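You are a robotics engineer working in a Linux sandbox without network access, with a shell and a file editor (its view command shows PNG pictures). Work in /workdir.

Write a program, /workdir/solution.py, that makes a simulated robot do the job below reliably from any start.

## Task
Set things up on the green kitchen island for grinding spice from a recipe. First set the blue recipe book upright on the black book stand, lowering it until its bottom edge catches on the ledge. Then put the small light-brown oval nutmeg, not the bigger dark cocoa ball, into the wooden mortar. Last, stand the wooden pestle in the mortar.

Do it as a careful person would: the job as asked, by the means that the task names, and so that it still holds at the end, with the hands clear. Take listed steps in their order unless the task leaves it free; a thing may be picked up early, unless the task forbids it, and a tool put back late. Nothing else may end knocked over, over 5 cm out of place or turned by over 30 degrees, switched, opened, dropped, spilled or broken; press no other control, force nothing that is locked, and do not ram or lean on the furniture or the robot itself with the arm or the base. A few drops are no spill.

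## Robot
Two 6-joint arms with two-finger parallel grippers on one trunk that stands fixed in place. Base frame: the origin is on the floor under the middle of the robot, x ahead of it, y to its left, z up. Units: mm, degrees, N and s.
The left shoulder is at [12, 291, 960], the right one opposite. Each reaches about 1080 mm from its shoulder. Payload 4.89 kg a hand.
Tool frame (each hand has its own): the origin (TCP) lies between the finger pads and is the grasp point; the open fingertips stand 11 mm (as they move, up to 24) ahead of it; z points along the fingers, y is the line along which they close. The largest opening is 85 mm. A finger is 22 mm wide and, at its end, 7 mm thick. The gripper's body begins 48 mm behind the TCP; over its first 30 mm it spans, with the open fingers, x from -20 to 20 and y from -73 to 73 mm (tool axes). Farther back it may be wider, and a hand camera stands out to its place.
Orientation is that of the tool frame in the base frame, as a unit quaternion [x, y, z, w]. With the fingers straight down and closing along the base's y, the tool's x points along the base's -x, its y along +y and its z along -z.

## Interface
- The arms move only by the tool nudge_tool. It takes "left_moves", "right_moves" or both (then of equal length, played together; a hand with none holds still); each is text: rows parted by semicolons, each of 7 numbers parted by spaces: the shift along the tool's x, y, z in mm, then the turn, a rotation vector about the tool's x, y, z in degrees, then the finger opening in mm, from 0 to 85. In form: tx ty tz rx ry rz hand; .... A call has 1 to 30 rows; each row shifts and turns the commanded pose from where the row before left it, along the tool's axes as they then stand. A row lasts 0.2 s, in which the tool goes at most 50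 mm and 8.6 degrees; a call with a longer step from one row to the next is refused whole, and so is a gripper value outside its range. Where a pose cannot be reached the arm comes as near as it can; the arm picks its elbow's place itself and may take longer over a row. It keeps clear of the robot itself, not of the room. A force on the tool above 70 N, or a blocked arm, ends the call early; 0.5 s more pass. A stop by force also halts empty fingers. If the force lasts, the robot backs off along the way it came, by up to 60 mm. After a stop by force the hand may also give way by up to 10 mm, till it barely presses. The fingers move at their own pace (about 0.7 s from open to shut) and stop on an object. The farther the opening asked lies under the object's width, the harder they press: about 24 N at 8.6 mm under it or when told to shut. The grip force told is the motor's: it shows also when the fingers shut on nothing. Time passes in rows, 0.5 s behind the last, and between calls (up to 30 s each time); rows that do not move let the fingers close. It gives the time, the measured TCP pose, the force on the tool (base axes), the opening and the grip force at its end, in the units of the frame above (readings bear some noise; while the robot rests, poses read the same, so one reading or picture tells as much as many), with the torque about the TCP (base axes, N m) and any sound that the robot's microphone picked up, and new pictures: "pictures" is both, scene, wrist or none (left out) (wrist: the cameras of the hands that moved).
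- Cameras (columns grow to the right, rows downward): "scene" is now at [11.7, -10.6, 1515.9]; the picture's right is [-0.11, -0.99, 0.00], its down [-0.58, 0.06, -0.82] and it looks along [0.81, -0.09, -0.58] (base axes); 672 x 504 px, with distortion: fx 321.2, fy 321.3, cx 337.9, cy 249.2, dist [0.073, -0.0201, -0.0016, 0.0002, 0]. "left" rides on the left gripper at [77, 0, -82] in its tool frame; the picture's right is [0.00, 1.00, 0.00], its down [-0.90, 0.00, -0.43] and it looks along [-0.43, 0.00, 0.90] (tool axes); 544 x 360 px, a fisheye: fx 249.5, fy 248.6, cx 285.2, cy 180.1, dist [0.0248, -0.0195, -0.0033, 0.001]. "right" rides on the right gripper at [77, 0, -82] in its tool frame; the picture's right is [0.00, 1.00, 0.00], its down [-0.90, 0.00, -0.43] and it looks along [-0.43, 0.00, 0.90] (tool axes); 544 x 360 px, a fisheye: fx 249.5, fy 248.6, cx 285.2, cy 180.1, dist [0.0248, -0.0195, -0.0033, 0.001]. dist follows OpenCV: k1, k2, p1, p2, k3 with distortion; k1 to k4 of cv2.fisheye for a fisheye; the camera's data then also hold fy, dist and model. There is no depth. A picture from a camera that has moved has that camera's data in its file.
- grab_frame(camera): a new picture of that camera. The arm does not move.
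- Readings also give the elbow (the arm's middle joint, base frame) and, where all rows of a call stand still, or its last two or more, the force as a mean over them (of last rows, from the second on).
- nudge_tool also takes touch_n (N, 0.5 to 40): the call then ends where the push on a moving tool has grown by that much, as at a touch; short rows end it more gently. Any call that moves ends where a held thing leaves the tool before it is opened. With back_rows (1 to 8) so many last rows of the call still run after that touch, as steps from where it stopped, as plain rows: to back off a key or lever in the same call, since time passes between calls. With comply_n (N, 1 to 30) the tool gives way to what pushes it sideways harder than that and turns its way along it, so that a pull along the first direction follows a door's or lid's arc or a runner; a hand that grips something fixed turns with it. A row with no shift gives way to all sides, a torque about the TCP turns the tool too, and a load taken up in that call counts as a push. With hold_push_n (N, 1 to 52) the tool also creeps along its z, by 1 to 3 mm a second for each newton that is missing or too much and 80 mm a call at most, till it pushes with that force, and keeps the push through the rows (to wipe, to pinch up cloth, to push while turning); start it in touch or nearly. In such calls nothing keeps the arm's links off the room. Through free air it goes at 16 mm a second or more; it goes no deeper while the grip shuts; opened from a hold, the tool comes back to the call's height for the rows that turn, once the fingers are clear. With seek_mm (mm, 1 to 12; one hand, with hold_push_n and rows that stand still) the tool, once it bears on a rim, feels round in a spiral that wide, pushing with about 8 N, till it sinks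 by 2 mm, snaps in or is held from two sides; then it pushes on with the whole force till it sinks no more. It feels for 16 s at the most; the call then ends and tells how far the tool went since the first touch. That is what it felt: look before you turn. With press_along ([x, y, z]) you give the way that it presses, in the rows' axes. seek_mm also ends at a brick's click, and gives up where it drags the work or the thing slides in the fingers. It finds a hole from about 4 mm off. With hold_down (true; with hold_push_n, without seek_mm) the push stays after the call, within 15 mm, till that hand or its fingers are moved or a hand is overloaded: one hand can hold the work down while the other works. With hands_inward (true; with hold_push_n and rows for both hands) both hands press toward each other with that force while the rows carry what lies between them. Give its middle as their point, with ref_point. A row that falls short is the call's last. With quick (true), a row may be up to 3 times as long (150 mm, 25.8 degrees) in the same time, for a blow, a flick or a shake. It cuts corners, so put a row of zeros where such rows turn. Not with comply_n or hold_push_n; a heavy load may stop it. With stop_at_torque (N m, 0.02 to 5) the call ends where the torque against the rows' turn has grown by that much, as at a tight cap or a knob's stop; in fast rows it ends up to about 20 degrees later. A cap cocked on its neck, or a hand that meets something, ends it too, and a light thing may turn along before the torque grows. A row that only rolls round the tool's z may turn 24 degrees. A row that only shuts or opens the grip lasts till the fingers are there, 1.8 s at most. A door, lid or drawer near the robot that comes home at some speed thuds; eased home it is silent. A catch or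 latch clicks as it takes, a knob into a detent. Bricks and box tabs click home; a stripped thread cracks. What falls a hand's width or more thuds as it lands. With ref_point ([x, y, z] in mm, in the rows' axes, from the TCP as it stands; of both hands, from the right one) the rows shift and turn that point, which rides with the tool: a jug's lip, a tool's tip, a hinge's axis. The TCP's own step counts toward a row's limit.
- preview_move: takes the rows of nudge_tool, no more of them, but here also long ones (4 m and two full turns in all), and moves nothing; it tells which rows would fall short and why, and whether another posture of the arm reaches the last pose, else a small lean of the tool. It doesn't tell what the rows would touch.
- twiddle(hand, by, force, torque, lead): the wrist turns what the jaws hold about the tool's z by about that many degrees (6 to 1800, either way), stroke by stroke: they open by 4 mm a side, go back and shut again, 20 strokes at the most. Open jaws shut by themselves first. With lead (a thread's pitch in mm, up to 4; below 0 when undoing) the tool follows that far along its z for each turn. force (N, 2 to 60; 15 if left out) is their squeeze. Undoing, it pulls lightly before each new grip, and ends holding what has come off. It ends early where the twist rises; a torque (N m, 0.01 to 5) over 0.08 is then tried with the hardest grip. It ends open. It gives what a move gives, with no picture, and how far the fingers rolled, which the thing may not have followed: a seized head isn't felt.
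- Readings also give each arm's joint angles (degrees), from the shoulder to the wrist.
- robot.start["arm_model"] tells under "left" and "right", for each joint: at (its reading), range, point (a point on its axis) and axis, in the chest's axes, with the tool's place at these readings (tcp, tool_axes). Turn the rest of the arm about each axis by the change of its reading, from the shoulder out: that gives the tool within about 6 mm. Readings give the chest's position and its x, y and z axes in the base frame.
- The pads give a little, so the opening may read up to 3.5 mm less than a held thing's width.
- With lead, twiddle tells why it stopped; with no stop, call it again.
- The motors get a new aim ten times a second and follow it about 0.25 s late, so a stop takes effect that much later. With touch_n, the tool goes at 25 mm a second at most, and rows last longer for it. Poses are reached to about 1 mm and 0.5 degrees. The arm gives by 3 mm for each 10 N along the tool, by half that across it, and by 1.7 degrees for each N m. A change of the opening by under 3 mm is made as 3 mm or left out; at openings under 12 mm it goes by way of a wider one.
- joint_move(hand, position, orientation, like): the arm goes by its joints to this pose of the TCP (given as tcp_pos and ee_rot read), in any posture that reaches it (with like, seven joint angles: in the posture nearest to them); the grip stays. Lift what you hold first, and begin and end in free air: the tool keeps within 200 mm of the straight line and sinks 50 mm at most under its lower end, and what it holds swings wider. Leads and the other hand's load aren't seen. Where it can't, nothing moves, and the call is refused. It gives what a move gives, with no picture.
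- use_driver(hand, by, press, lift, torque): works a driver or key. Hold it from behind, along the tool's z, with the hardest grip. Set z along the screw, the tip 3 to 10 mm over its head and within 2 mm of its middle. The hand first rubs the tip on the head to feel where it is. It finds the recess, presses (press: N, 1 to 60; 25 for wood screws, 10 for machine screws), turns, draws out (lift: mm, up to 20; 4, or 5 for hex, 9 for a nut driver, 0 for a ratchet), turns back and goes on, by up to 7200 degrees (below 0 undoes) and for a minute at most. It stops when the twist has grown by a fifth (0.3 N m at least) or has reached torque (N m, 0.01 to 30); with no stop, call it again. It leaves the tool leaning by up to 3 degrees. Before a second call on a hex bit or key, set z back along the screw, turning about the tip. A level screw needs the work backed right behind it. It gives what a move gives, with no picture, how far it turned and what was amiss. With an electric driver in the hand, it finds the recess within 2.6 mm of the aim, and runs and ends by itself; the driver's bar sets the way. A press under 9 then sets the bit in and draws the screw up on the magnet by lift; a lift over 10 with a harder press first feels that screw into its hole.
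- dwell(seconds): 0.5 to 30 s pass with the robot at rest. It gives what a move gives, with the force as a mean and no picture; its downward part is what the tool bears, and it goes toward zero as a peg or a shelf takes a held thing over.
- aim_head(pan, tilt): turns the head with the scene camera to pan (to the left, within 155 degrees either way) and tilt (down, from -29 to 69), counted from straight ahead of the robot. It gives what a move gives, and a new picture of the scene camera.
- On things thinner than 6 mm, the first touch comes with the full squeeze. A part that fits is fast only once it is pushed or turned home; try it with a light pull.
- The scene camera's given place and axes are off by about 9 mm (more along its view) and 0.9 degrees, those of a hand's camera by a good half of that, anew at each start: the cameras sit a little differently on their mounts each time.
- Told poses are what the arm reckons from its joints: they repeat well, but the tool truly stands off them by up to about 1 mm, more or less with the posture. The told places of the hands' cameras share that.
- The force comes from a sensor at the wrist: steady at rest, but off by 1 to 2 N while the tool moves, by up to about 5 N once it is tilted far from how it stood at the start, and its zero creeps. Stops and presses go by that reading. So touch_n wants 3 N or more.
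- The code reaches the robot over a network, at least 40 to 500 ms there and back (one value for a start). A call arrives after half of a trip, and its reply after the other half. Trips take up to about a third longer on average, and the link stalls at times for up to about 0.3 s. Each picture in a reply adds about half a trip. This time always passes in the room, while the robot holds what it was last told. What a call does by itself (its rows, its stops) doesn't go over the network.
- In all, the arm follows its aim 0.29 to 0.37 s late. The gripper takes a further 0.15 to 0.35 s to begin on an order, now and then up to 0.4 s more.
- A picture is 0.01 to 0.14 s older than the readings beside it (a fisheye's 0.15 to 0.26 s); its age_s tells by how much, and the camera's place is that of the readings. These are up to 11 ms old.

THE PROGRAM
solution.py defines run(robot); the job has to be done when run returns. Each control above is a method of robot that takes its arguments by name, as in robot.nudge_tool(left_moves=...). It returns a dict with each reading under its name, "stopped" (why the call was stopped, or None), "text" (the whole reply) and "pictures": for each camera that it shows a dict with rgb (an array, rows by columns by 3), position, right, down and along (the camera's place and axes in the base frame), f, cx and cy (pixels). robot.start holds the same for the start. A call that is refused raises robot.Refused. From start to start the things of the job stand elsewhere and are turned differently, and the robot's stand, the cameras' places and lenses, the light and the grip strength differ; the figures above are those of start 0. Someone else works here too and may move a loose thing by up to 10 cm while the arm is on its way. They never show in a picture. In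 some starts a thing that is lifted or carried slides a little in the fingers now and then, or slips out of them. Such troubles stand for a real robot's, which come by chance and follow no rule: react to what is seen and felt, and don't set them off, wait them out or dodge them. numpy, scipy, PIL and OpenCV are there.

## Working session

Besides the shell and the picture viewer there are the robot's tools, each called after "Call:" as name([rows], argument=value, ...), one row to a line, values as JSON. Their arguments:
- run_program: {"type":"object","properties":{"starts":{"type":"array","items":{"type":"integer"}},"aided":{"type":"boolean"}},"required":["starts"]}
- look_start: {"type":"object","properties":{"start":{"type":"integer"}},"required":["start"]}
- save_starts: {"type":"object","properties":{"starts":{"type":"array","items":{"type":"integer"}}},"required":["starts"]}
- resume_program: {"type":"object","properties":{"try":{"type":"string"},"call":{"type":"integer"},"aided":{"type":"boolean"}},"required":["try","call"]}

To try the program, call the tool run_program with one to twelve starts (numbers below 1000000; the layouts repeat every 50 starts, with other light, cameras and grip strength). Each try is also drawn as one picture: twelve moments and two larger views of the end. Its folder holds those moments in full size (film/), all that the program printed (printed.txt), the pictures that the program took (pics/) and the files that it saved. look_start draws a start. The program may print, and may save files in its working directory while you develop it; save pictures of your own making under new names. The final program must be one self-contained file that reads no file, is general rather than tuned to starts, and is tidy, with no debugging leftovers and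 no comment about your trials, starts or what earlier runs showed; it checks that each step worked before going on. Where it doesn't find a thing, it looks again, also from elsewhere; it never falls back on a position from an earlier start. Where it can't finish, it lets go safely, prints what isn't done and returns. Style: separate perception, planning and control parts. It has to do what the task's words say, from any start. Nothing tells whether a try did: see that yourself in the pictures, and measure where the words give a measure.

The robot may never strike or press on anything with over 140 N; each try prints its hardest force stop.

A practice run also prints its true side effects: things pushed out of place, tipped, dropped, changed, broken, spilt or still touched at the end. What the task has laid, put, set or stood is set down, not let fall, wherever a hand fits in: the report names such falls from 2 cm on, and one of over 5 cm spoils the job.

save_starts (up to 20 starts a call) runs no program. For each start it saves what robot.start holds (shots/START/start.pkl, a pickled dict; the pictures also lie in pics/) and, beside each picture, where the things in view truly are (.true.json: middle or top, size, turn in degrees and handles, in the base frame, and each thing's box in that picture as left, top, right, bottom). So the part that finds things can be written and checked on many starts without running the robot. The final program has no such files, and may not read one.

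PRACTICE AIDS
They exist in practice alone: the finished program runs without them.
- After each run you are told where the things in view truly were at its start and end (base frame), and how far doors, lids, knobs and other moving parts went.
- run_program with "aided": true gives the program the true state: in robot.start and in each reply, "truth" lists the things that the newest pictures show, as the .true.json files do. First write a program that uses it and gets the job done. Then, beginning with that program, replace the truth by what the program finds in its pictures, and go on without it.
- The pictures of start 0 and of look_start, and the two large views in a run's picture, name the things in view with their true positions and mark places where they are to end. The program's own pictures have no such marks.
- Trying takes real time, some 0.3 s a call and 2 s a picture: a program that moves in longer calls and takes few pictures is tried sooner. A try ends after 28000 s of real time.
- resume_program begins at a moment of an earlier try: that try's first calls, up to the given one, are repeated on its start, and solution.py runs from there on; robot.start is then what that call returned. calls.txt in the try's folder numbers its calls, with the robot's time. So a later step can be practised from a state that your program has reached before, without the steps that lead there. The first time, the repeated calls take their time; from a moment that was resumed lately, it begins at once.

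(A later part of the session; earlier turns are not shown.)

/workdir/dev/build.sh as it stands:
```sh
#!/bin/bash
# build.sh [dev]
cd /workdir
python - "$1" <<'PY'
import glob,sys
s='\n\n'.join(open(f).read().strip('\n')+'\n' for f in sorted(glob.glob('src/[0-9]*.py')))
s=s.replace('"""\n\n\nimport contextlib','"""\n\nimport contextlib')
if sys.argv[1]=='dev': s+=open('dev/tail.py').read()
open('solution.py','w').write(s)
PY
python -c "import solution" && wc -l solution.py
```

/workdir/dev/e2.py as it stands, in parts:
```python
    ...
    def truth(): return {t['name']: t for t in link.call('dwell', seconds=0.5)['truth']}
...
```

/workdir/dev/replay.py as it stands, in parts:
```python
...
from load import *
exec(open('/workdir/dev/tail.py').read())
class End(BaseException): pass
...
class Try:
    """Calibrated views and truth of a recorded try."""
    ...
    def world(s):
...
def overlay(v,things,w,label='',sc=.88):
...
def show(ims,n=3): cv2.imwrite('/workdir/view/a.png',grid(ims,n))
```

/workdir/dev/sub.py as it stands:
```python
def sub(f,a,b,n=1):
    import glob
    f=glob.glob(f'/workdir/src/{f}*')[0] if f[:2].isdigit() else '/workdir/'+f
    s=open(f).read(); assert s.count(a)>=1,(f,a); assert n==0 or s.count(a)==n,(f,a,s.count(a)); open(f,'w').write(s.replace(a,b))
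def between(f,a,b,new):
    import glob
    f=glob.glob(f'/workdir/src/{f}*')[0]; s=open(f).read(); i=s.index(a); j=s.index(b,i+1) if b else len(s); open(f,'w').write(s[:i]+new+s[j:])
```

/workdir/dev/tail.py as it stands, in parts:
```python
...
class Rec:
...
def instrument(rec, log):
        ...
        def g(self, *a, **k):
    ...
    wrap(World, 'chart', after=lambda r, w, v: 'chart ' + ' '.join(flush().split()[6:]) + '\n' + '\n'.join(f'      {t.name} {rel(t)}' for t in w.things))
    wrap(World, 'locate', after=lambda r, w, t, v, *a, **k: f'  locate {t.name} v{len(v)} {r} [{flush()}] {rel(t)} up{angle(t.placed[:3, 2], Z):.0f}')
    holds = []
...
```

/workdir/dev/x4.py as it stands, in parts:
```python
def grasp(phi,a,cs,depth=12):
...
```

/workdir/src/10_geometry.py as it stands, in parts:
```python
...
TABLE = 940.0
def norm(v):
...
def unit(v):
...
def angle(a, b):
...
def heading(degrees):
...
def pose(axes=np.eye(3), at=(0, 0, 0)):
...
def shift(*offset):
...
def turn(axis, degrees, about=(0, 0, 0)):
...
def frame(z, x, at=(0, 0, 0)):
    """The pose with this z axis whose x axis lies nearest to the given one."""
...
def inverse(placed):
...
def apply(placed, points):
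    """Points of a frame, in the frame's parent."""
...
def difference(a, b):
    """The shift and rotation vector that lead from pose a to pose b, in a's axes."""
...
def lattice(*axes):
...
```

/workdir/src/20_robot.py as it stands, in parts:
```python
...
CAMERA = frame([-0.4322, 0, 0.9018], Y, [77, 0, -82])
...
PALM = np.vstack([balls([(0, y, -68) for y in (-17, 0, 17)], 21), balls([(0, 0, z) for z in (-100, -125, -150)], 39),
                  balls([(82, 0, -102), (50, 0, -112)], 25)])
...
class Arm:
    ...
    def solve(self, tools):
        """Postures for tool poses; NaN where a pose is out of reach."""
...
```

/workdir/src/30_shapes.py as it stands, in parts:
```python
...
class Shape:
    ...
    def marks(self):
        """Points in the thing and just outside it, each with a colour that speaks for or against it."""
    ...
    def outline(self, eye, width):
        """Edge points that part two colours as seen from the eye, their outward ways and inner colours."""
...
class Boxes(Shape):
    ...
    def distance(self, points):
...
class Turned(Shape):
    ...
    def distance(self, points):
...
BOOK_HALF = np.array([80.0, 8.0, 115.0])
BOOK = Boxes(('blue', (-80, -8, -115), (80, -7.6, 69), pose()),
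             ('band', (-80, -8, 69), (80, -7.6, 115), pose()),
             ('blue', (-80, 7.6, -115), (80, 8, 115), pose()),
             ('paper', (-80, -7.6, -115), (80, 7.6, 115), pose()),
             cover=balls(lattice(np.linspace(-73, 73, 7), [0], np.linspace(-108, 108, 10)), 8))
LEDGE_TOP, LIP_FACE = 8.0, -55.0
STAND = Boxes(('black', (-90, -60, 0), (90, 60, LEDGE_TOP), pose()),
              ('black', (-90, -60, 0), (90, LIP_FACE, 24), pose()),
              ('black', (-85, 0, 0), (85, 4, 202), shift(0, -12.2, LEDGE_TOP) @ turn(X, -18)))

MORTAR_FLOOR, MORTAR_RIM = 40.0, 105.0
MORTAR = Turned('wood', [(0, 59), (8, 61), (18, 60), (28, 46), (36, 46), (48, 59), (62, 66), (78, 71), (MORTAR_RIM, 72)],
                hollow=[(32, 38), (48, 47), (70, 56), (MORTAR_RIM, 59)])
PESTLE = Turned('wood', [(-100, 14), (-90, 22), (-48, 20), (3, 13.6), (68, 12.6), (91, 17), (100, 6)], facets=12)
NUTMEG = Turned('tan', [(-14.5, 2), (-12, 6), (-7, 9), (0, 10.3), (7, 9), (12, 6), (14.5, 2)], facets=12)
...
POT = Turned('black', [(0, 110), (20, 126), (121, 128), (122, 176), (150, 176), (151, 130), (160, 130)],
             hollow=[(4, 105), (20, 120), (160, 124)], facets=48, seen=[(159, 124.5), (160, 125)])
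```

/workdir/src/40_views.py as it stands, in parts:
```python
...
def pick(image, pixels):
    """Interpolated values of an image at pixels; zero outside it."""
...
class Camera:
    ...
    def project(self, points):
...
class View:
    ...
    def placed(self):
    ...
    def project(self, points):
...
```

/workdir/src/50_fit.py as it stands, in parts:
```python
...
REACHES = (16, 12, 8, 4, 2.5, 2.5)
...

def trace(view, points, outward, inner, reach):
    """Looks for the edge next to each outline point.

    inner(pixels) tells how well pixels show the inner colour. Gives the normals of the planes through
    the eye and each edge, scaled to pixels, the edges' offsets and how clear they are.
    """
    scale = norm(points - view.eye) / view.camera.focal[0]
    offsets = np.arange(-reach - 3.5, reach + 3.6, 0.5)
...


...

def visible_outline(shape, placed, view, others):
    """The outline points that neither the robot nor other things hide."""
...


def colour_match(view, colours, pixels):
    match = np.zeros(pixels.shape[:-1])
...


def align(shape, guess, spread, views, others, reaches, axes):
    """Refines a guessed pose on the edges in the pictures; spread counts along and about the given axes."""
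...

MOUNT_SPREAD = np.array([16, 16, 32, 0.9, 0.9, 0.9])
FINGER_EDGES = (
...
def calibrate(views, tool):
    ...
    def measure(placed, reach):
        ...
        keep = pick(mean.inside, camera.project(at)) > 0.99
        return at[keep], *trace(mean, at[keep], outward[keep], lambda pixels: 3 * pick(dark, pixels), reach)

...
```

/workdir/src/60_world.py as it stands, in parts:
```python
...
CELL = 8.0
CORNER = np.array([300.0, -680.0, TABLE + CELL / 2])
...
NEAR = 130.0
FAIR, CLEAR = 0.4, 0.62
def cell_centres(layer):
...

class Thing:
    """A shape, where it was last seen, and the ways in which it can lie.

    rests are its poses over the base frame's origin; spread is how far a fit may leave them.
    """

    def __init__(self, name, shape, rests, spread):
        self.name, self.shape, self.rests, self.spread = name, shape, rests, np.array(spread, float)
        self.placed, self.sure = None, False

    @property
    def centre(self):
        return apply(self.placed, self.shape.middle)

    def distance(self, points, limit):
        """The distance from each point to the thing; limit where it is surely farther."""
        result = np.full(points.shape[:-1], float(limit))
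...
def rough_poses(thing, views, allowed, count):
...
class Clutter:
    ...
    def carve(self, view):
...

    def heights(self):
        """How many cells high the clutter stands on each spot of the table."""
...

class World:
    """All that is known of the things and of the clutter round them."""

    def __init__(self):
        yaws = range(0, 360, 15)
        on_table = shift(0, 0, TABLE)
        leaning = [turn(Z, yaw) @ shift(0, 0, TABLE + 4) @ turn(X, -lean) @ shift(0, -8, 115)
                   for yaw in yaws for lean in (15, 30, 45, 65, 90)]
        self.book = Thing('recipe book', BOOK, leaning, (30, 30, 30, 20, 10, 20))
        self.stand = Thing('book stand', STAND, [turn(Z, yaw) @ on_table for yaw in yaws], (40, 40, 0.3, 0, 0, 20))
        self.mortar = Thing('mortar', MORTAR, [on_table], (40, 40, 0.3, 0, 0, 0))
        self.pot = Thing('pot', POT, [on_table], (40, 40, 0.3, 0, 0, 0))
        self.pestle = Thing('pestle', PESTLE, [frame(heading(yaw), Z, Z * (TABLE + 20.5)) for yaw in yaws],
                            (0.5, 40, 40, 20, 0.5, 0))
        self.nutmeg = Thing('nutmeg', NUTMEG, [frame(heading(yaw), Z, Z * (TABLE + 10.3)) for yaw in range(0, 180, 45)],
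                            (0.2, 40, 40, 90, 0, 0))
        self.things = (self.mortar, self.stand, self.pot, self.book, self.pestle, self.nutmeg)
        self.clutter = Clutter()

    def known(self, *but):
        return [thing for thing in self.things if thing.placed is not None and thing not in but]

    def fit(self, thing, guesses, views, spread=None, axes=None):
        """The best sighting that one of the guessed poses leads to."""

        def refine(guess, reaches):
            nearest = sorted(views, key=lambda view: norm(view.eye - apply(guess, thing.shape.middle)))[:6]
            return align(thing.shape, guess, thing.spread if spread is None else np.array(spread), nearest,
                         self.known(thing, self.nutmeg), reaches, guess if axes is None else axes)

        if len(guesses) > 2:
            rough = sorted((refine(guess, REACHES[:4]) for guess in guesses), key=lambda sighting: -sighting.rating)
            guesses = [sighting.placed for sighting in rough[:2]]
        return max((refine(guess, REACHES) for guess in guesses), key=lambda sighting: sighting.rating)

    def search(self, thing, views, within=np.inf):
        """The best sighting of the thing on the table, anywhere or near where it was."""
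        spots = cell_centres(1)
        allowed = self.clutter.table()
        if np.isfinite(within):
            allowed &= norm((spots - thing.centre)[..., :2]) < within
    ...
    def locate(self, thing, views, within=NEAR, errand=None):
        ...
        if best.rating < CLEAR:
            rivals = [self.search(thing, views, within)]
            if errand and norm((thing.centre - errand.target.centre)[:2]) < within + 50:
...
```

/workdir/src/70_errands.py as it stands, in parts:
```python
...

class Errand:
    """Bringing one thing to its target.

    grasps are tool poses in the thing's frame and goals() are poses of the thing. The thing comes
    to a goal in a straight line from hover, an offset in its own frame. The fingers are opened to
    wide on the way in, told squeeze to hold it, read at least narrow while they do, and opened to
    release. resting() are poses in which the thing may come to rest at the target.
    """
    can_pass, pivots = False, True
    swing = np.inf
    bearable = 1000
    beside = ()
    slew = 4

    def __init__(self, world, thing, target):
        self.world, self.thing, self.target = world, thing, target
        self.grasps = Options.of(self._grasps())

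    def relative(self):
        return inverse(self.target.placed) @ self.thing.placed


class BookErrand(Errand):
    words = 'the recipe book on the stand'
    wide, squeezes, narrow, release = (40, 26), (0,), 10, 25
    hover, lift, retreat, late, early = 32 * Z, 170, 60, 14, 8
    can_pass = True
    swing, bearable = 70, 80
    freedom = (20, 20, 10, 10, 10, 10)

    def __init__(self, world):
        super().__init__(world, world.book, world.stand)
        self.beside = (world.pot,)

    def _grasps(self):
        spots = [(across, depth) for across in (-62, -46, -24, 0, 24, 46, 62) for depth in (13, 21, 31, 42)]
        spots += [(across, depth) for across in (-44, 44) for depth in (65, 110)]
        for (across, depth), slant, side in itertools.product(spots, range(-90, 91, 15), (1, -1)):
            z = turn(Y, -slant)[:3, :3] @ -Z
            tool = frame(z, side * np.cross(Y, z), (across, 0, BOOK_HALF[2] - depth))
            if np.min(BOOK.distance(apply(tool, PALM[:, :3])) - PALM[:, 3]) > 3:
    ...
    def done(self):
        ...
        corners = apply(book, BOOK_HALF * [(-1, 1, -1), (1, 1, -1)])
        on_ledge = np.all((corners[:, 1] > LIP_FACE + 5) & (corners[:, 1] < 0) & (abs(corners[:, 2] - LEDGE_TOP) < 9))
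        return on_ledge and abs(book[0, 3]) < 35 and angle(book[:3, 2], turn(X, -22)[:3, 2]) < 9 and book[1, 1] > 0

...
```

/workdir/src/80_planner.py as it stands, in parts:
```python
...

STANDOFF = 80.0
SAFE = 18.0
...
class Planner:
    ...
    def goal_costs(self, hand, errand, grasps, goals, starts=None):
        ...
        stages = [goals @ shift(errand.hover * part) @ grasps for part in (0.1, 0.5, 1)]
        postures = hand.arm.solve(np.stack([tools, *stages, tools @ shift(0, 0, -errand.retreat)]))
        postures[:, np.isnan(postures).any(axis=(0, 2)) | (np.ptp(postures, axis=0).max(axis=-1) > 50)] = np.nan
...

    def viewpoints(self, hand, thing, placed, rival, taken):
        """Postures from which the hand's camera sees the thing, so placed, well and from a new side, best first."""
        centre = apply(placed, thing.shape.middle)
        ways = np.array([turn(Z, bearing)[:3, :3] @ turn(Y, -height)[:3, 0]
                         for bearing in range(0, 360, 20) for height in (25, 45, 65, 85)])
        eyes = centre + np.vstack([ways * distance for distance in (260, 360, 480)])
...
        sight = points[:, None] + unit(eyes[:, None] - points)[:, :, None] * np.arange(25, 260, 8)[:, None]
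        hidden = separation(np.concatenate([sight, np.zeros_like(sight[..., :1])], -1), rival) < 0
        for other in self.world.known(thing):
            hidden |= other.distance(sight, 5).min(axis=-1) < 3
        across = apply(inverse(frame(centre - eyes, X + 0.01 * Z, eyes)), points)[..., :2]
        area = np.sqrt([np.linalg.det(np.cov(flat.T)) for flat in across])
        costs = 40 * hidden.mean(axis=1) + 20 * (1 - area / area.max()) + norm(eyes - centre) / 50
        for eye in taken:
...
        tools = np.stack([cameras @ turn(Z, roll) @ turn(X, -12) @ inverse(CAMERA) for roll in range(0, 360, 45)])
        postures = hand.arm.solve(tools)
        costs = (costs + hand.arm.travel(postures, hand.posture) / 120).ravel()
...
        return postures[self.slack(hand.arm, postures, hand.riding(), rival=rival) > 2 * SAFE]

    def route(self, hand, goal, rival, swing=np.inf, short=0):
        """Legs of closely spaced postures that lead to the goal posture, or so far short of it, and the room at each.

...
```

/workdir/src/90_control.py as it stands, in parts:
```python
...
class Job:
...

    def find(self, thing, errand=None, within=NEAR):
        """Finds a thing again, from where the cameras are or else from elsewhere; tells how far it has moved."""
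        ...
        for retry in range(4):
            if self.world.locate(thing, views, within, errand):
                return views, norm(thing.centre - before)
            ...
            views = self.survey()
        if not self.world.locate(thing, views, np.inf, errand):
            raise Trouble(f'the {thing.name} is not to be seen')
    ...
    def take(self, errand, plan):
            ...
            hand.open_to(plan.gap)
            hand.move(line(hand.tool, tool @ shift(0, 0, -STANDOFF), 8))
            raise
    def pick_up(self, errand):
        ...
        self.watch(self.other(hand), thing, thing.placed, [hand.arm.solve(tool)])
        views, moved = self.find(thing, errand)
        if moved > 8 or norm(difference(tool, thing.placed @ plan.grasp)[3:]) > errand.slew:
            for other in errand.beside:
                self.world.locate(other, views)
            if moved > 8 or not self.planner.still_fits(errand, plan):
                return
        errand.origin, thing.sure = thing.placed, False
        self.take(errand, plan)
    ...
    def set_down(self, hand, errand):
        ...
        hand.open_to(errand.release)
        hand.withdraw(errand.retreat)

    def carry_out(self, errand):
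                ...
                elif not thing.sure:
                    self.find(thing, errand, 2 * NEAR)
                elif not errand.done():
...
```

View /workdir/view/a.png

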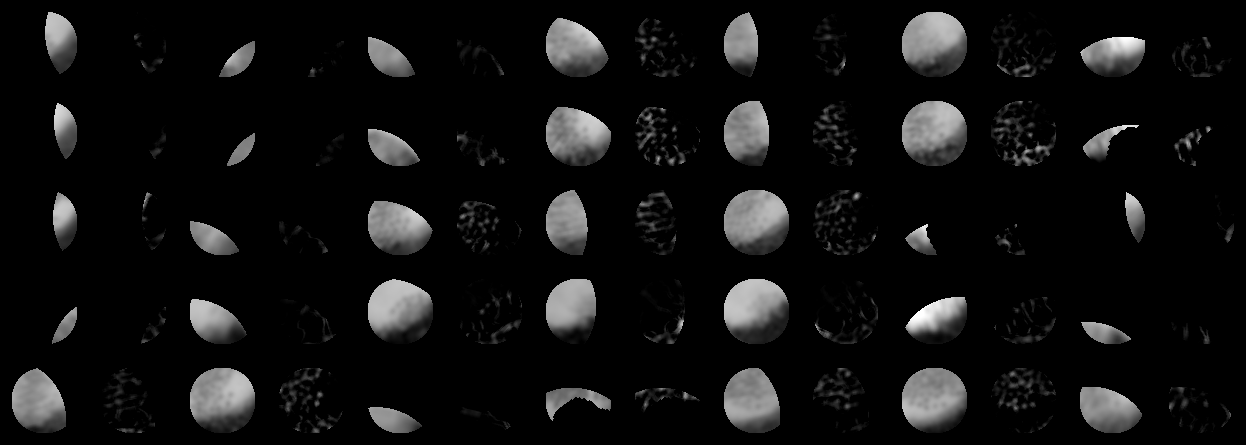

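```bash
cd /workdir/dev; python - <<'EOF'
from sub import *
# ---- shapes: poses in which a thing sits at its target
open('/workdir/src/30_shapes.py','a').write('''

def on_ledge(lean, skew=0, aside=0, inset=0):
    """The book's pose in the stand's frame, with its bottom edge on the ledge, so far behind the lip."""
    inset += BOOK_HALF[0] * math.sin(math.radians(abs(skew))) + 2 * BOOK_HALF[1] * math.cos(math.radians(lean))
    return (shift(aside, LIP_FACE + inset, LEDGE_TOP) @ turn(Z, skew) @ turn(X, -lean)
            @ shift(0, -BOOK_HALF[1], BOOK_HALF[2]))


def on_floor(bearing, radius, tilt=0, spin=0):
    """The nutmeg's pose in the mortar's frame, lying off the floor's middle."""
    return turn(Z, bearing) @ shift(radius, 0, MORTAR_FLOOR + 14) @ turn(Y, -tilt) @ turn(Z, spin) @ frame(X, Z)


def on_foot(bearing, radius, lean=0):
    """The pestle's pose in the mortar's frame, standing off the floor's middle and leaning outward."""
    return turn(Z, bearing) @ shift(radius, 0, MORTAR_FLOOR) @ turn(Y, lean) @ shift(0, 0, 100 + lean / 5)
''')
sub('30','MORTAR_FLOOR, MORTAR_RIM = 40.0, 105.0','MORTAR_FLOOR, MORTAR_RIM = 35.0, 105.0')
# ---- fit
sub('50','''def trace(view, points, outward, inner, reach):''','''def trace(view, points, outward, inner, reach, finest=0.9):''')
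sub('50','''    the eye and each edge, scaled to pixels, the edges' offsets and how clear they are.
    """
    scale = norm(points - view.eye) / view.camera.focal[0]''','''    the eye and each edge, scaled to pixels, the edges' offsets and how clear they are. A pixel
    counts as no smaller than finest mm, as the models are no truer than that.
    """
    scale = np.maximum(norm(points - view.eye) / view.camera.focal[0], finest)''')
sub('50','3 * pick(dark, pixels), reach)','3 * pick(dark, pixels), reach, 0)')
between('50','def visible_outline','def colour_match','''def hidden(points, eyes, things):
    """Which of the points one of the things hides from each eye."""
    rays = (eyes[..., None, :] - points)[..., None, :]
    steps = np.arange(10, min(norm(rays).max(initial=0), 600) + 1, 7)
    sight = points[:, None] + unit(rays) * np.minimum(steps, norm(rays))[..., None]
    result = np.zeros(rays.shape[:-2], bool)
    for thing in things:
        result |= thing.distance(sight, 4).min(axis=-1, initial=4) < 3
    return result


def visible_outline(shape, placed, view, others):
    """The outline points that are not too near and that neither the robot nor other things hide."""
    points, outward, colours = shape.outline(apply(inverse(placed), view.eye), 2 / view.camera.focal[0])
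    points, outward = apply(placed, points), outward @ placed[:3, :3].T
    keep = (pick(view.uncovered, view.project(points)) > 0.99) & (norm(points - view.eye) > 85)
    keep[keep] = ~hidden(points[keep], view.eye, others)
    return points[keep], outward[keep], colours[keep]


''')
sub('50','''MOUNT_SPREAD =''','''def speckled_side(mortar, view, others):
    """Points from the middle of the mortar's floor to where peppercorns lie; the longer, the surer."""
    spots = lattice(range(-44, 45), range(-44, 45), [MORTAR_FLOOR + 2])[:, :, 0]
    points, floor = apply(mortar.placed, spots), norm(spots[..., :2]) < 33
    pixels = view.project(points)
    shown = floor & (pick(view.uncovered, pixels) > 0.99)
    shown[shown] = ~hidden(points[shown], view.eye, [mortar, *others])
    if shown.sum() < 0.6 * floor.sum():
        return np.zeros(3)
    pits = cv2.morphologyEx(pick(view.tints, pixels)[..., 2], cv2.MORPH_BLACKHAT,
                            cv2.getStructuringElement(cv2.MORPH_ELLIPSE, (9, 9)))[shown]
    pits = np.minimum(pits / (pits.mean() + 1e-3), 3)
    return (pits - pits.mean()) @ spots[shown] / floor.sum() * (300 / norm(view.eye - mortar.centre)) ** 4


MOUNT_SPREAD =''')
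# ---- world
between('60','class Thing:','    @property','''class Thing:
    """A shape, where it was last seen, and the ways in which it can lie.

    rests are its poses on the table, over the base frame's origin, and seats its poses in the frame of
    the host that it is to end on. spread and freedom tell how far a fit may leave the former and the latter.
    """

    def __init__(self, name, shape, rests, spread, host=None, seats=(), freedom=None):
        self.name, self.shape, self.rests, self.spread = name, shape, rests, spread
        self.host, self.seats, self.freedom = host, np.array(seats), freedom
        self.placed, self.sure, self.charted = None, False, False

    def near_host(self, within):
        return self.host is not None and norm((self.centre - self.host.centre)[:2]) < within

''')
between('60','class World:',None,'''class World:
    """All that is known of the things and of the clutter round them."""

    def __init__(self):
        yaws, bearings = range(0, 360, 15), range(0, 360, 30)
        on_table = shift(0, 0, TABLE)
        self.stand = Thing('book stand', STAND, [turn(Z, yaw) @ on_table for yaw in yaws], (40, 40, 0.3, 0, 0, 20))
        self.mortar = Thing('mortar', MORTAR, [on_table], (40, 40, 0.3, 0, 0, 0))
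        self.pot = Thing('pot', POT, [on_table], (40, 40, 0.3, 0, 0, 0))
        self.book = Thing(
            'recipe book', BOOK,
            [turn(Z, yaw) @ shift(0, 0, TABLE + 4) @ turn(X, -lean) @ shift(0, -8, 115)
             for yaw in yaws for lean in (15, 30, 45, 65, 90)], (30, 30, 30, 20, 10, 20),
            self.stand, [on_ledge(24.5, 0, aside) for aside in (0, -25, 25)] + [on_ledge(18, inset=26)],
            (20, 20, 10, 10, 10, 10))
        self.pestle = Thing(
            'pestle', PESTLE, [frame(heading(yaw), Z, Z * (TABLE + 20.5)) for yaw in yaws], (0.5, 40, 40, 20, 0.5, 0),
            self.mortar, [on_foot(bearing, *way) for bearing in bearings for way in ((15, 0), (16, 20), (-24, 51))],
            (20, 20, 6, 20, 20, 0))
        self.nutmeg = Thing(
            'nutmeg', NUTMEG, [frame(heading(yaw), Z, Z * (TABLE + 10.3)) for yaw in range(0, 180, 45)],
            (0.2, 40, 40, 90, 0, 0),
            self.mortar, [on_floor(bearing, 22) for bearing in bearings] + [on_floor(0, 0)], (2, 20, 20, 60, 0, 0))
        self.things = (self.mortar, self.stand, self.pot, self.book, self.pestle, self.nutmeg)
        self.clutter = Clutter()
        self.peppercorns = np.zeros(3)

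    def known(self, *but):
        return [thing for thing in self.things if thing.placed is not None and thing not in but]

    def fit(self, thing, guesses, views, spread, axes=None):
        """The best sighting that one of the guessed poses leads to."""

        def refine(guess, reaches):
            nearest = sorted(views, key=lambda view: norm(view.eye - apply(guess, thing.shape.middle)))[:6]
            return align(thing.shape, guess, spread, nearest, self.known(thing, self.nutmeg), reaches,
                         guess if axes is None else axes)

        if len(guesses) > 2:
            rough = sorted((refine(guess, REACHES[:4]) for guess in guesses), key=lambda sighting: -sighting.rating)
            guesses = [sighting.placed for sighting in rough[:2]]
        return max((refine(guess, REACHES) for guess in guesses), key=lambda sighting: sighting.rating)

    def search(self, thing, views, within=np.inf):
        """The best sighting of the thing on the table, anywhere or near where it was."""
        spots = cell_centres(1)
        allowed = self.clutter.table()
        if np.isfinite(within):
            allowed &= norm((spots - thing.centre)[..., :2]) < within
        if thing.charted:
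            allowed &= self.clutter.distance(spots) > 0
        if thing is not self.book:
            for other in self.known(thing, self.nutmeg):
                allowed &= other.distance(spots, 10) > 5
        return self.fit(thing, rough_poses(thing, views, allowed, 8), views, thing.spread)

    def _settle(self, thing, sighting, views):
        """Takes a sighting as true if the pictures bear it out; what sits on the thing has moved with it."""
        thing.sure = sighting.rating > FAIR
        if not thing.sure:
            return False
        if thing.charted and norm((sighting.placed - thing.placed)[:3, 3]) > 8:
            for guest in self.known():
                if guest.host is thing and guest.sure and guest.near_host(60):
                    guest.placed = sighting.placed @ inverse(thing.placed) @ guest.placed
        thing.placed = sighting.placed
        if not thing.charted:
            self.clutter.leave_out(thing)
            thing.charted = True
        if self.mortar in (thing, thing.host):
            self.peppercorns = 0.8 * self.peppercorns + sum(speckled_side(self.mortar, view, [self.pestle]) for view in views)
        return True

    def chart(self, views):
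        """Finds all things, and the clutter, in the pictures of a survey."""
        for view in views:
            self.clutter.carve(view)
        for thing in self.things:
            thing.placed = self.search(thing, views).placed
        for thing in self.things:
            self._settle(thing, self.fit(thing, [thing.placed], views, thing.spread), views)

    def locate(self, thing, views, within=NEAR):
        """Looks for the thing where it was, on its host and on the table near by; tells whether it is found."""
        best = self.fit(thing, [thing.placed], views, thing.freedom if thing.near_host(70) else thing.spread)
        if best.rating < CLEAR:
            rivals = [self.search(thing, views, within)]
            if thing.near_host(within + 50):
                rivals.append(self.fit(thing, thing.host.placed @ thing.seats, views, thing.freedom))
            best = max([best, *rivals], key=lambda sighting: sighting.rating + 0.05 * (sighting is best))
        return self._settle(thing, best, views)

    def follow(self, hand, views):
        """Finds how the held thing has slid and turned between the finger pads."""
        thing, tool, spread = hand.load, hand.tool, (12, 0.7, 12, 1, 12, 1)
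        best = self.fit(thing, [tool @ hand.hold], views, spread, tool)
        if best.rating < CLEAR:
            guesses = [shift(-drop * Z) @ tool @ turn(Y, swing) @ hand.hold
                       for drop in (0, 15) for swing in range(-48, 49, 8)]
            rival = self.fit(thing, guesses, views, spread, tool)
            best = rival if rival.rating > best.rating + 0.05 else best
        if best.rating > FAIR / 2:
            thing.placed, hand.hold = best.placed, inverse(tool) @ best.placed
''')
# ---- errands
between('70','class Errand:',None,'''class Errand:
    """Bringing one thing to its host.

    grasps are tool poses in the thing's frame and goals() are poses of the thing. The thing comes to a
    goal in a straight line from hover, an offset in its own frame, and may touch down so many mm early or
    late. The fingers come in opened to one of wide, are told the squeezes until they press, read at least
    narrow while they hold, and open to release. Goals that cost more than bearable call for another grasp.
    """
    can_pass, pivots = False, True
    swing, bearable = np.inf, 1000

    def __init__(self, world, thing):
        self.world, self.thing, self.target = world, thing, thing.host
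        self.grasps = Options.of(self._grasps())

    def relative(self, thing):
        return inverse(self.target.placed) @ thing.placed

    def goals(self):
        return Options.of((self.target.placed @ seat, cost) for seat, cost in self._seats())


class BookErrand(Errand):
    words = 'the recipe book on the stand'
    wide, squeezes, narrow, release = (40, 26), (0,), 10, 25
    hover, lift, early, late = 32 * Z, 170, 8, 14
    can_pass = True
    swing, bearable = 70, 80

    def __init__(self, world):
        super().__init__(world, world.book)

    def _grasps(self):
        spots = [(across, depth) for across in (-62, -46, -24, 0, 24, 46, 62) for depth in (13, 21, 31, 42)]
        spots += [(across, depth) for across in (-44, 44) for depth in (65, 110)]
        for (across, depth), slant, side in itertools.product(spots, range(-90, 91, 15), (1, -1)):
            z = turn(Y, -slant)[:3, :3] @ -Z
            tool = frame(z, side * np.cross(Y, z), (across, 0, BOOK_HALF[2] - depth))
            if np.min(BOOK.distance(apply(tool, PALM[:, :3])) - PALM[:, 3]) > 3:
                shallow = np.interp(depth, (13, 21, 31, 42), (36, 18, 7, 0))
                yield tool, shallow + 0.04 * abs(across) + 0.2 * max(abs(across) - 46, 0)

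    def _seats(self):
        ways = [(lean, 0, 0) for lean in (21, 18, 15, 12)]
        ways += [(lean, skew, aside) for lean, skew in ((21, 0), (18, 4), (18, -4), (14, 8), (14, -8)) for aside in (-12, 12)]
        for lean, skew, aside in ways:
            yield on_ledge(lean, skew, aside, 1.5), 0.8 * (21 - lean) + 4 * abs(skew) + abs(aside)

    def done(self):
        book = self.relative(self.thing)
        corners = apply(book, BOOK_HALF * [(-1, 1, -1), (1, 1, -1)])
        on_ledge = np.all((corners[:, 1] > LIP_FACE + 5) & (corners[:, 1] < 0) & (abs(corners[:, 2] - LEDGE_TOP) < 9))
        return on_ledge and abs(book[0, 3]) < 35 and angle(book[:3, 2], turn(X, -22)[:3, 2]) < 9 and book[1, 1] > 0


class NutmegErrand(Errand):
    words = 'the nutmeg in the mortar'
    wide, squeezes, narrow, release = (46, 34), (24, 20.5, 17.5), 18, 26
    hover, lift, early, late = 100 * X, 120, 12, 14
    pivots = False

    def __init__(self, world):
        super().__init__(world, world.nutmeg)

    def _grasps(self):
        for spin, skew, pitch, roll, back in itertools.product((0, 180), (0, -15, 15, -30, 30), (0, -15, 15, -30, 30),
                                                               (0, -12, 12), (16, 18, 20)):
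            tool = turn(X, spin + skew) @ turn(Y, pitch) @ turn(Z, roll) @ frame(-X, Z, back * X)
            yield tool, 0.5 * abs(skew) + 0.3 * abs(pitch) + 0.8 * abs(roll) + 3 * (back - 16)

    def _seats(self):
        """Near the wall and among the peppercorns, which leaves the bare floor to the pestle."""
        for bearing, radius, tilt, spin in itertools.product(range(0, 360, 30), (24, 20, 14), (5, 12, 19), (0, 180)):
            astray = angle(heading(bearing), self.world.peppercorns)
            yield on_floor(bearing, radius, tilt, spin), 2 * (24 - radius) + 0.2 * abs(tilt - 12) + 0.2 * astray

    def done(self):
        at = self.relative(self.thing)[:3, 3]
        return norm(at[:2]) < 45 and at[2] > MORTAR_FLOOR


class PestleErrand(Errand):
    words = 'the pestle in the mortar'
    wide, squeezes, narrow, release = (50, 38), (0,), 18, 46
    hover, lift, early, late = 92 * Z, 120, 9, 14

    def __init__(self, world):
        super().__init__(world, world.pestle)

    def _grasps(self):
        rolls = sorted({*range(-180, 180, 30), -20, -10, 10, 20})
        for along, pitch, roll, back, side in itertools.product((3, 18, 35, 55), (0, 15, 30, 45), rolls, (7, 11), (1, -1)):
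            tool = shift(0, 0, along) @ turn(Z, roll) @ turn(Y, -pitch) @ frame(-X, side * Z, back * X)
            yield tool, 0.3 * abs(along - 15) + 0.1 * abs(pitch - 30) + 0.2 * min(abs(roll), 30) + back - 7

    def _seats(self):
        """Upright on the bare part of the floor, clear of the nutmeg."""
        nutmeg = self.relative(self.world.nutmeg)[:3, 3] * [1, 1, 0]
        bearing = max(range(0, 360, 10), key=lambda bearing: angle(heading(bearing), self.world.peppercorns)
                      - 10 * max(37 - norm(19 * heading(bearing) - nutmeg), 0))
        for spin in range(0, 360, 15):
            yield on_foot(bearing, 19) @ turn(Z, spin), 0

    def done(self):
        pestle = self.relative(self.thing)
        foot = apply(pestle, -100 * Z)
        return norm(foot[:2]) < 40 and foot[2] < MORTAR_FLOOR + 22 and angle(pestle[:3, 2], Z) < 27
''')
sub('70','on_ledge = np.all','seated = np.all'); sub('70','return on_ledge and','return seated and')
# ---- planner
sub('80','STANDOFF = 80.0','STANDOFF = 90.0'); sub('80','-errand.retreat','-STANDOFF')
between('80','    def viewpoints(','    def route(','''    def viewpoints(self, hand, thing, placed, rival, taken):
        """Postures from which the hand's camera sees the thing, so placed, well and from a new side, best first."""
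        centre = apply(placed, thing.shape.middle)
        ways = np.array([turn(Z, bearing)[:3, :3] @ turn(Y, -height)[:3, 0]
                         for bearing in range(0, 360, 20) for height in (30, 45, 60, 80)])
        eyes = centre + np.vstack([ways * distance for distance in (280, 370, 480)])
        cameras = frame(centre - eyes, X + 0.01 * Z, eyes)
        points = apply(placed, [point for point, _, weight in thing.shape.marks[:40:2] if weight > 0])
        rays = points - eyes[:, None]
        sight = points[:, None] - rays[:, :, None] * np.linspace(0.08, 1, 30)[:, None]
        covered = separation(np.concatenate([sight, np.zeros_like(sight[..., :1])], -1), rival) < 0
        covered |= hidden(points, eyes, self.world.known(thing))
        behind = points - rays * ((points[:, 2] - TABLE) / np.minimum(rays[..., 2], -1))[..., None]
        area = np.sqrt([np.linalg.det(np.cov(flat.T)) for flat in apply(inverse(cameras), points)[..., :2]])
        costs = (40 * covered.mean(axis=1) + 12 * (1 - self.world.clutter.bare(behind).mean(axis=1))
                 + 20 * (1 - area / area.max()) + norm(eyes - centre) / 50)
        for eye in taken:
            costs += 0.6 * np.maximum(55 - angle(eyes - centre, eye - centre), 0)
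        tools = np.stack([cameras @ turn(Z, roll) @ turn(X, -12) @ inverse(CAMERA) for roll in range(0, 360, 45)])
        postures = hand.arm.solve(tools)
        costs = (costs + hand.arm.travel(postures, hand.posture) / 120).ravel()
        postures = postures.reshape(-1, 6)[np.argsort(costs)[:600]]
        return postures[self.slack(hand.arm, postures, hand.riding(), rival=rival) > 2 * SAFE]

''')
sub('60','''    def heights(self):''','''    def bare(self, points):
        """Whether the bare top has been seen under each point."""
        index = np.moveaxis((points - CORNER)[..., :2] / CELL, -1, 0)
        return ndimage.map_coordinates(self.top, index, order=0) > 0

    def heights(self):''')
# ---- control
sub('90','def find(self, thing, errand=None, within=NEAR):','def find(self, thing, within=NEAR):')
sub('90','views, within, errand)','views, within)'); sub('90','np.inf, errand)','np.inf)'); sub('90','self.find(thing, errand, 2 * NEAR)','self.find(thing, 2 * NEAR)')
sub('90','''        views, moved = self.find(thing, errand)
        if moved > 8 or norm(difference(tool, thing.placed @ plan.grasp)[3:]) > errand.slew:
            for other in errand.beside:
                self.world.locate(other, views)
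            if moved > 8 or not self.planner.still_fits(errand, plan):
                return
''','''        views, moved = self.find(thing)
        if moved > 8 and self.world.pot.distance(thing.centre, 150) < 150:
            self.world.locate(self.world.pot, views)
        if moved > 8 or errand.done() or not self.planner.still_fits(errand, plan):
            return
''')
sub('90','-errand.retreat','-STANDOFF'); sub('90','hand.withdraw(errand.retreat)','hand.withdraw(STANDOFF)')
sub('dev/tail.py',"up{angle(t.placed[:3, 2], Z):.0f}')","up{angle(t.placed[:3, 2], Z):.0f}' + (f\" pep{(math.degrees(math.atan2(w.peppercorns[1], w.peppercorns[0])) - rec.truth.get('wooden mortar', {}).get('yaw', 0)) % 360 - 180:.0f}/{norm(w.peppercorns):.1f}\" if w.mortar in (t, t.host) else ''))")
EOF
./build.sh dev; cat > t11.py <<'EOF'
from replay import *
np.set_printoptions(suppress=True,precision=1,linewidth=150)
for d,calls,last in (('010_start0',(93,96,99),107),('010_start2',(89,92),105)):
    t=Try(d); t0=time.time(); w=t.world(); yaw=t.truths[-1]['wooden mortar']['yaw']; pep=lambda:(round((math.degrees(math.atan2(*w.peppercorns[1::-1]))-yaw)%360-180),round(norm(w.peppercorns),1))
    print(pep(),time.time()-t0)
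    for i in ((69,72,80) if d[-1]=='0' else (64,67,75)): print(i,w.locate(w.mortar,[t.view(i-1),t.view(i)]),pep())
    class Hd: load=w.pestle
    al=np.array([11,0,21] if d[-1]=='0' else [7,0,20]); Hd.hold=inverse([g for g in PestleErrand(w).grasps.poses if norm(g[:3,3]-al)<4 and abs(g[2,2]+.26)<.02 and g[2,0]>0][0])
    for i in calls:
        Hd.tool=t.tool(i,'left'); V=[t.view(i-1),t.view(i)]; h=Hd.hold; w.follow(Hd,V); print(i,difference(pose(),Hd.hold@inverse(h)),w.pestle.centre-t.truths[i]['pestle']['centre'],angle(w.pestle.placed[:3,2],Z),t.truths[i]['pestle']['tilt'])
    V=[t.view(last-1),t.view(last)]; t0=time.time(); r=w.fit(w.pestle,w.mortar.placed@w.pestle.seats,V,w.pestle.freedom); print(r.rating,r.placed[:3,3]-t.truths[last]['pestle']['centre'],angle(r.placed[:3,2],Z),time.time()-t0,w.search(w.pestle,V,260).rating)
EOF
python t11.py
```

```text
1688 solution.py
(12, np.float64(7.5)) 14.829758882522583
69 True (9, np.float64(10.1))
72 True (-1, np.float64(62.5))
80 True (-8, np.float64(103.8))
93 [ 3.3 -0.2 -2.6  0.2 -0.5  0.4] [-1.  -0.2  1.9] 58.87288821059769 50
96 [ 0.5 -0.1 -4.7  0.1 -1.6  0.3] [-1.   6.4  3.7] 1.629146404734819 90
99 [-0.6 -1.1  3.8  0.3 -3.7  1.7] [0.  3.9 1.5] 2.351832647904749 96
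0.3947409303432362 [-28.3  34.2  15.9] 20.435172963108585 0.8271336555480957 0.16008729882968023
(9, np.float64(5.5)) 13.985218524932861
64 True (9, np.float64(4.4))
67 True (11, np.float64(44.5))
75 True (12, np.float64(77.6))
89 [ 3.5  0.1  0.1 -0.1 -1.6 -0.2] [-2.2 -1.5 -0.8] 84.22157566099384 36
92 [-2.9 -0.2 -0.7  0.   1.4 -0.1] [ 0.1 -0.7 -0. ] 0.9205073544923226 90
0.3807082971134752 [ 2.9 -4.1 -0.2] 56.16678512763908 0.7321431636810303 0.2966563456626741
```

```bash
cd /workdir/dev; cat > t11.py <<'EOF'
from replay import *
np.set_printoptions(suppress=True,precision=1,linewidth=150)
t=Try('010_start0'); w=t.world(); ims=[]
class Hd: load=w.pestle
Hd.hold=inverse([g for g in PestleErrand(w).grasps.poses if norm(g[:3,3]-[11,0,21])<4 and abs(g[2,2]+.26)<.02 and g[2,0]>0][0]); h0=Hd.hold
for i in (88,93,96,99):
    P=t.tool(i,'left')@h0; tr=t.truths[i]['pestle']; print(i,'in tool: truth centre',apply(inverse(t.tool(i,'left')),tr['centre']),'assumed',h0[:3,3],tr['tilt'],tr['yaw'],tr['foot_top_z'],angle(P[:3,2],Z))
for i in (96,99):
    Hd.tool=t.tool(i,'left'); V=[t.view(i-1),t.view(i)]; w.follow(Hd,V); ims+=[overlay(v,[w.pestle],w,str(i),1.3) for v in V]
V=[t.view(106),t.view(107)]; c=np.array(t.truths[107]['pestle']['centre'])
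r=w.fit(w.pestle,[frame(heading(131)*math.cos(.68)+Z*math.sin(.68),Z,c)],V,w.pestle.freedom); print(r.rating,r.placed[:3,3]-c,angle(r.placed[:3,2],Z),inverse(w.mortar.placed)@r.placed@[0,0,-100,1]); w.pestle.placed=r.placed
ims+=[overlay(v,[w.pestle],w,'107',1.3) for v in V]
show(ims,2)
EOF
python t11.py
```

```text
88 in tool: truth centre [-16.3   0.4  14.7] assumed [-17.4   0.   15.7] 10 -180.0 [956.0, 1014.0] 90.513869874664
93 in tool: truth centre [-15.7  -0.2  14.5] assumed [-17.4   0.   15.7] 50 -141.0 [1010.0, 1168.0] 58.21354327721952
96 in tool: truth centre [-16.1   0.1  15. ] assumed [-17.4   0.   15.7] 90 -111.0 [1066.0, 1266.0] 0.5910595333085926
99 in tool: truth centre [-16.2  -0.2  14.3] assumed [-17.4   0.   15.7] 96 121.0 [1064.0, 1268.0] 6.758715172373921
0.18637147105906277 [ 4.2  6.2 -2.2] 54.08371995780398 [ 39.  -21.5  47.7   1. ]
```

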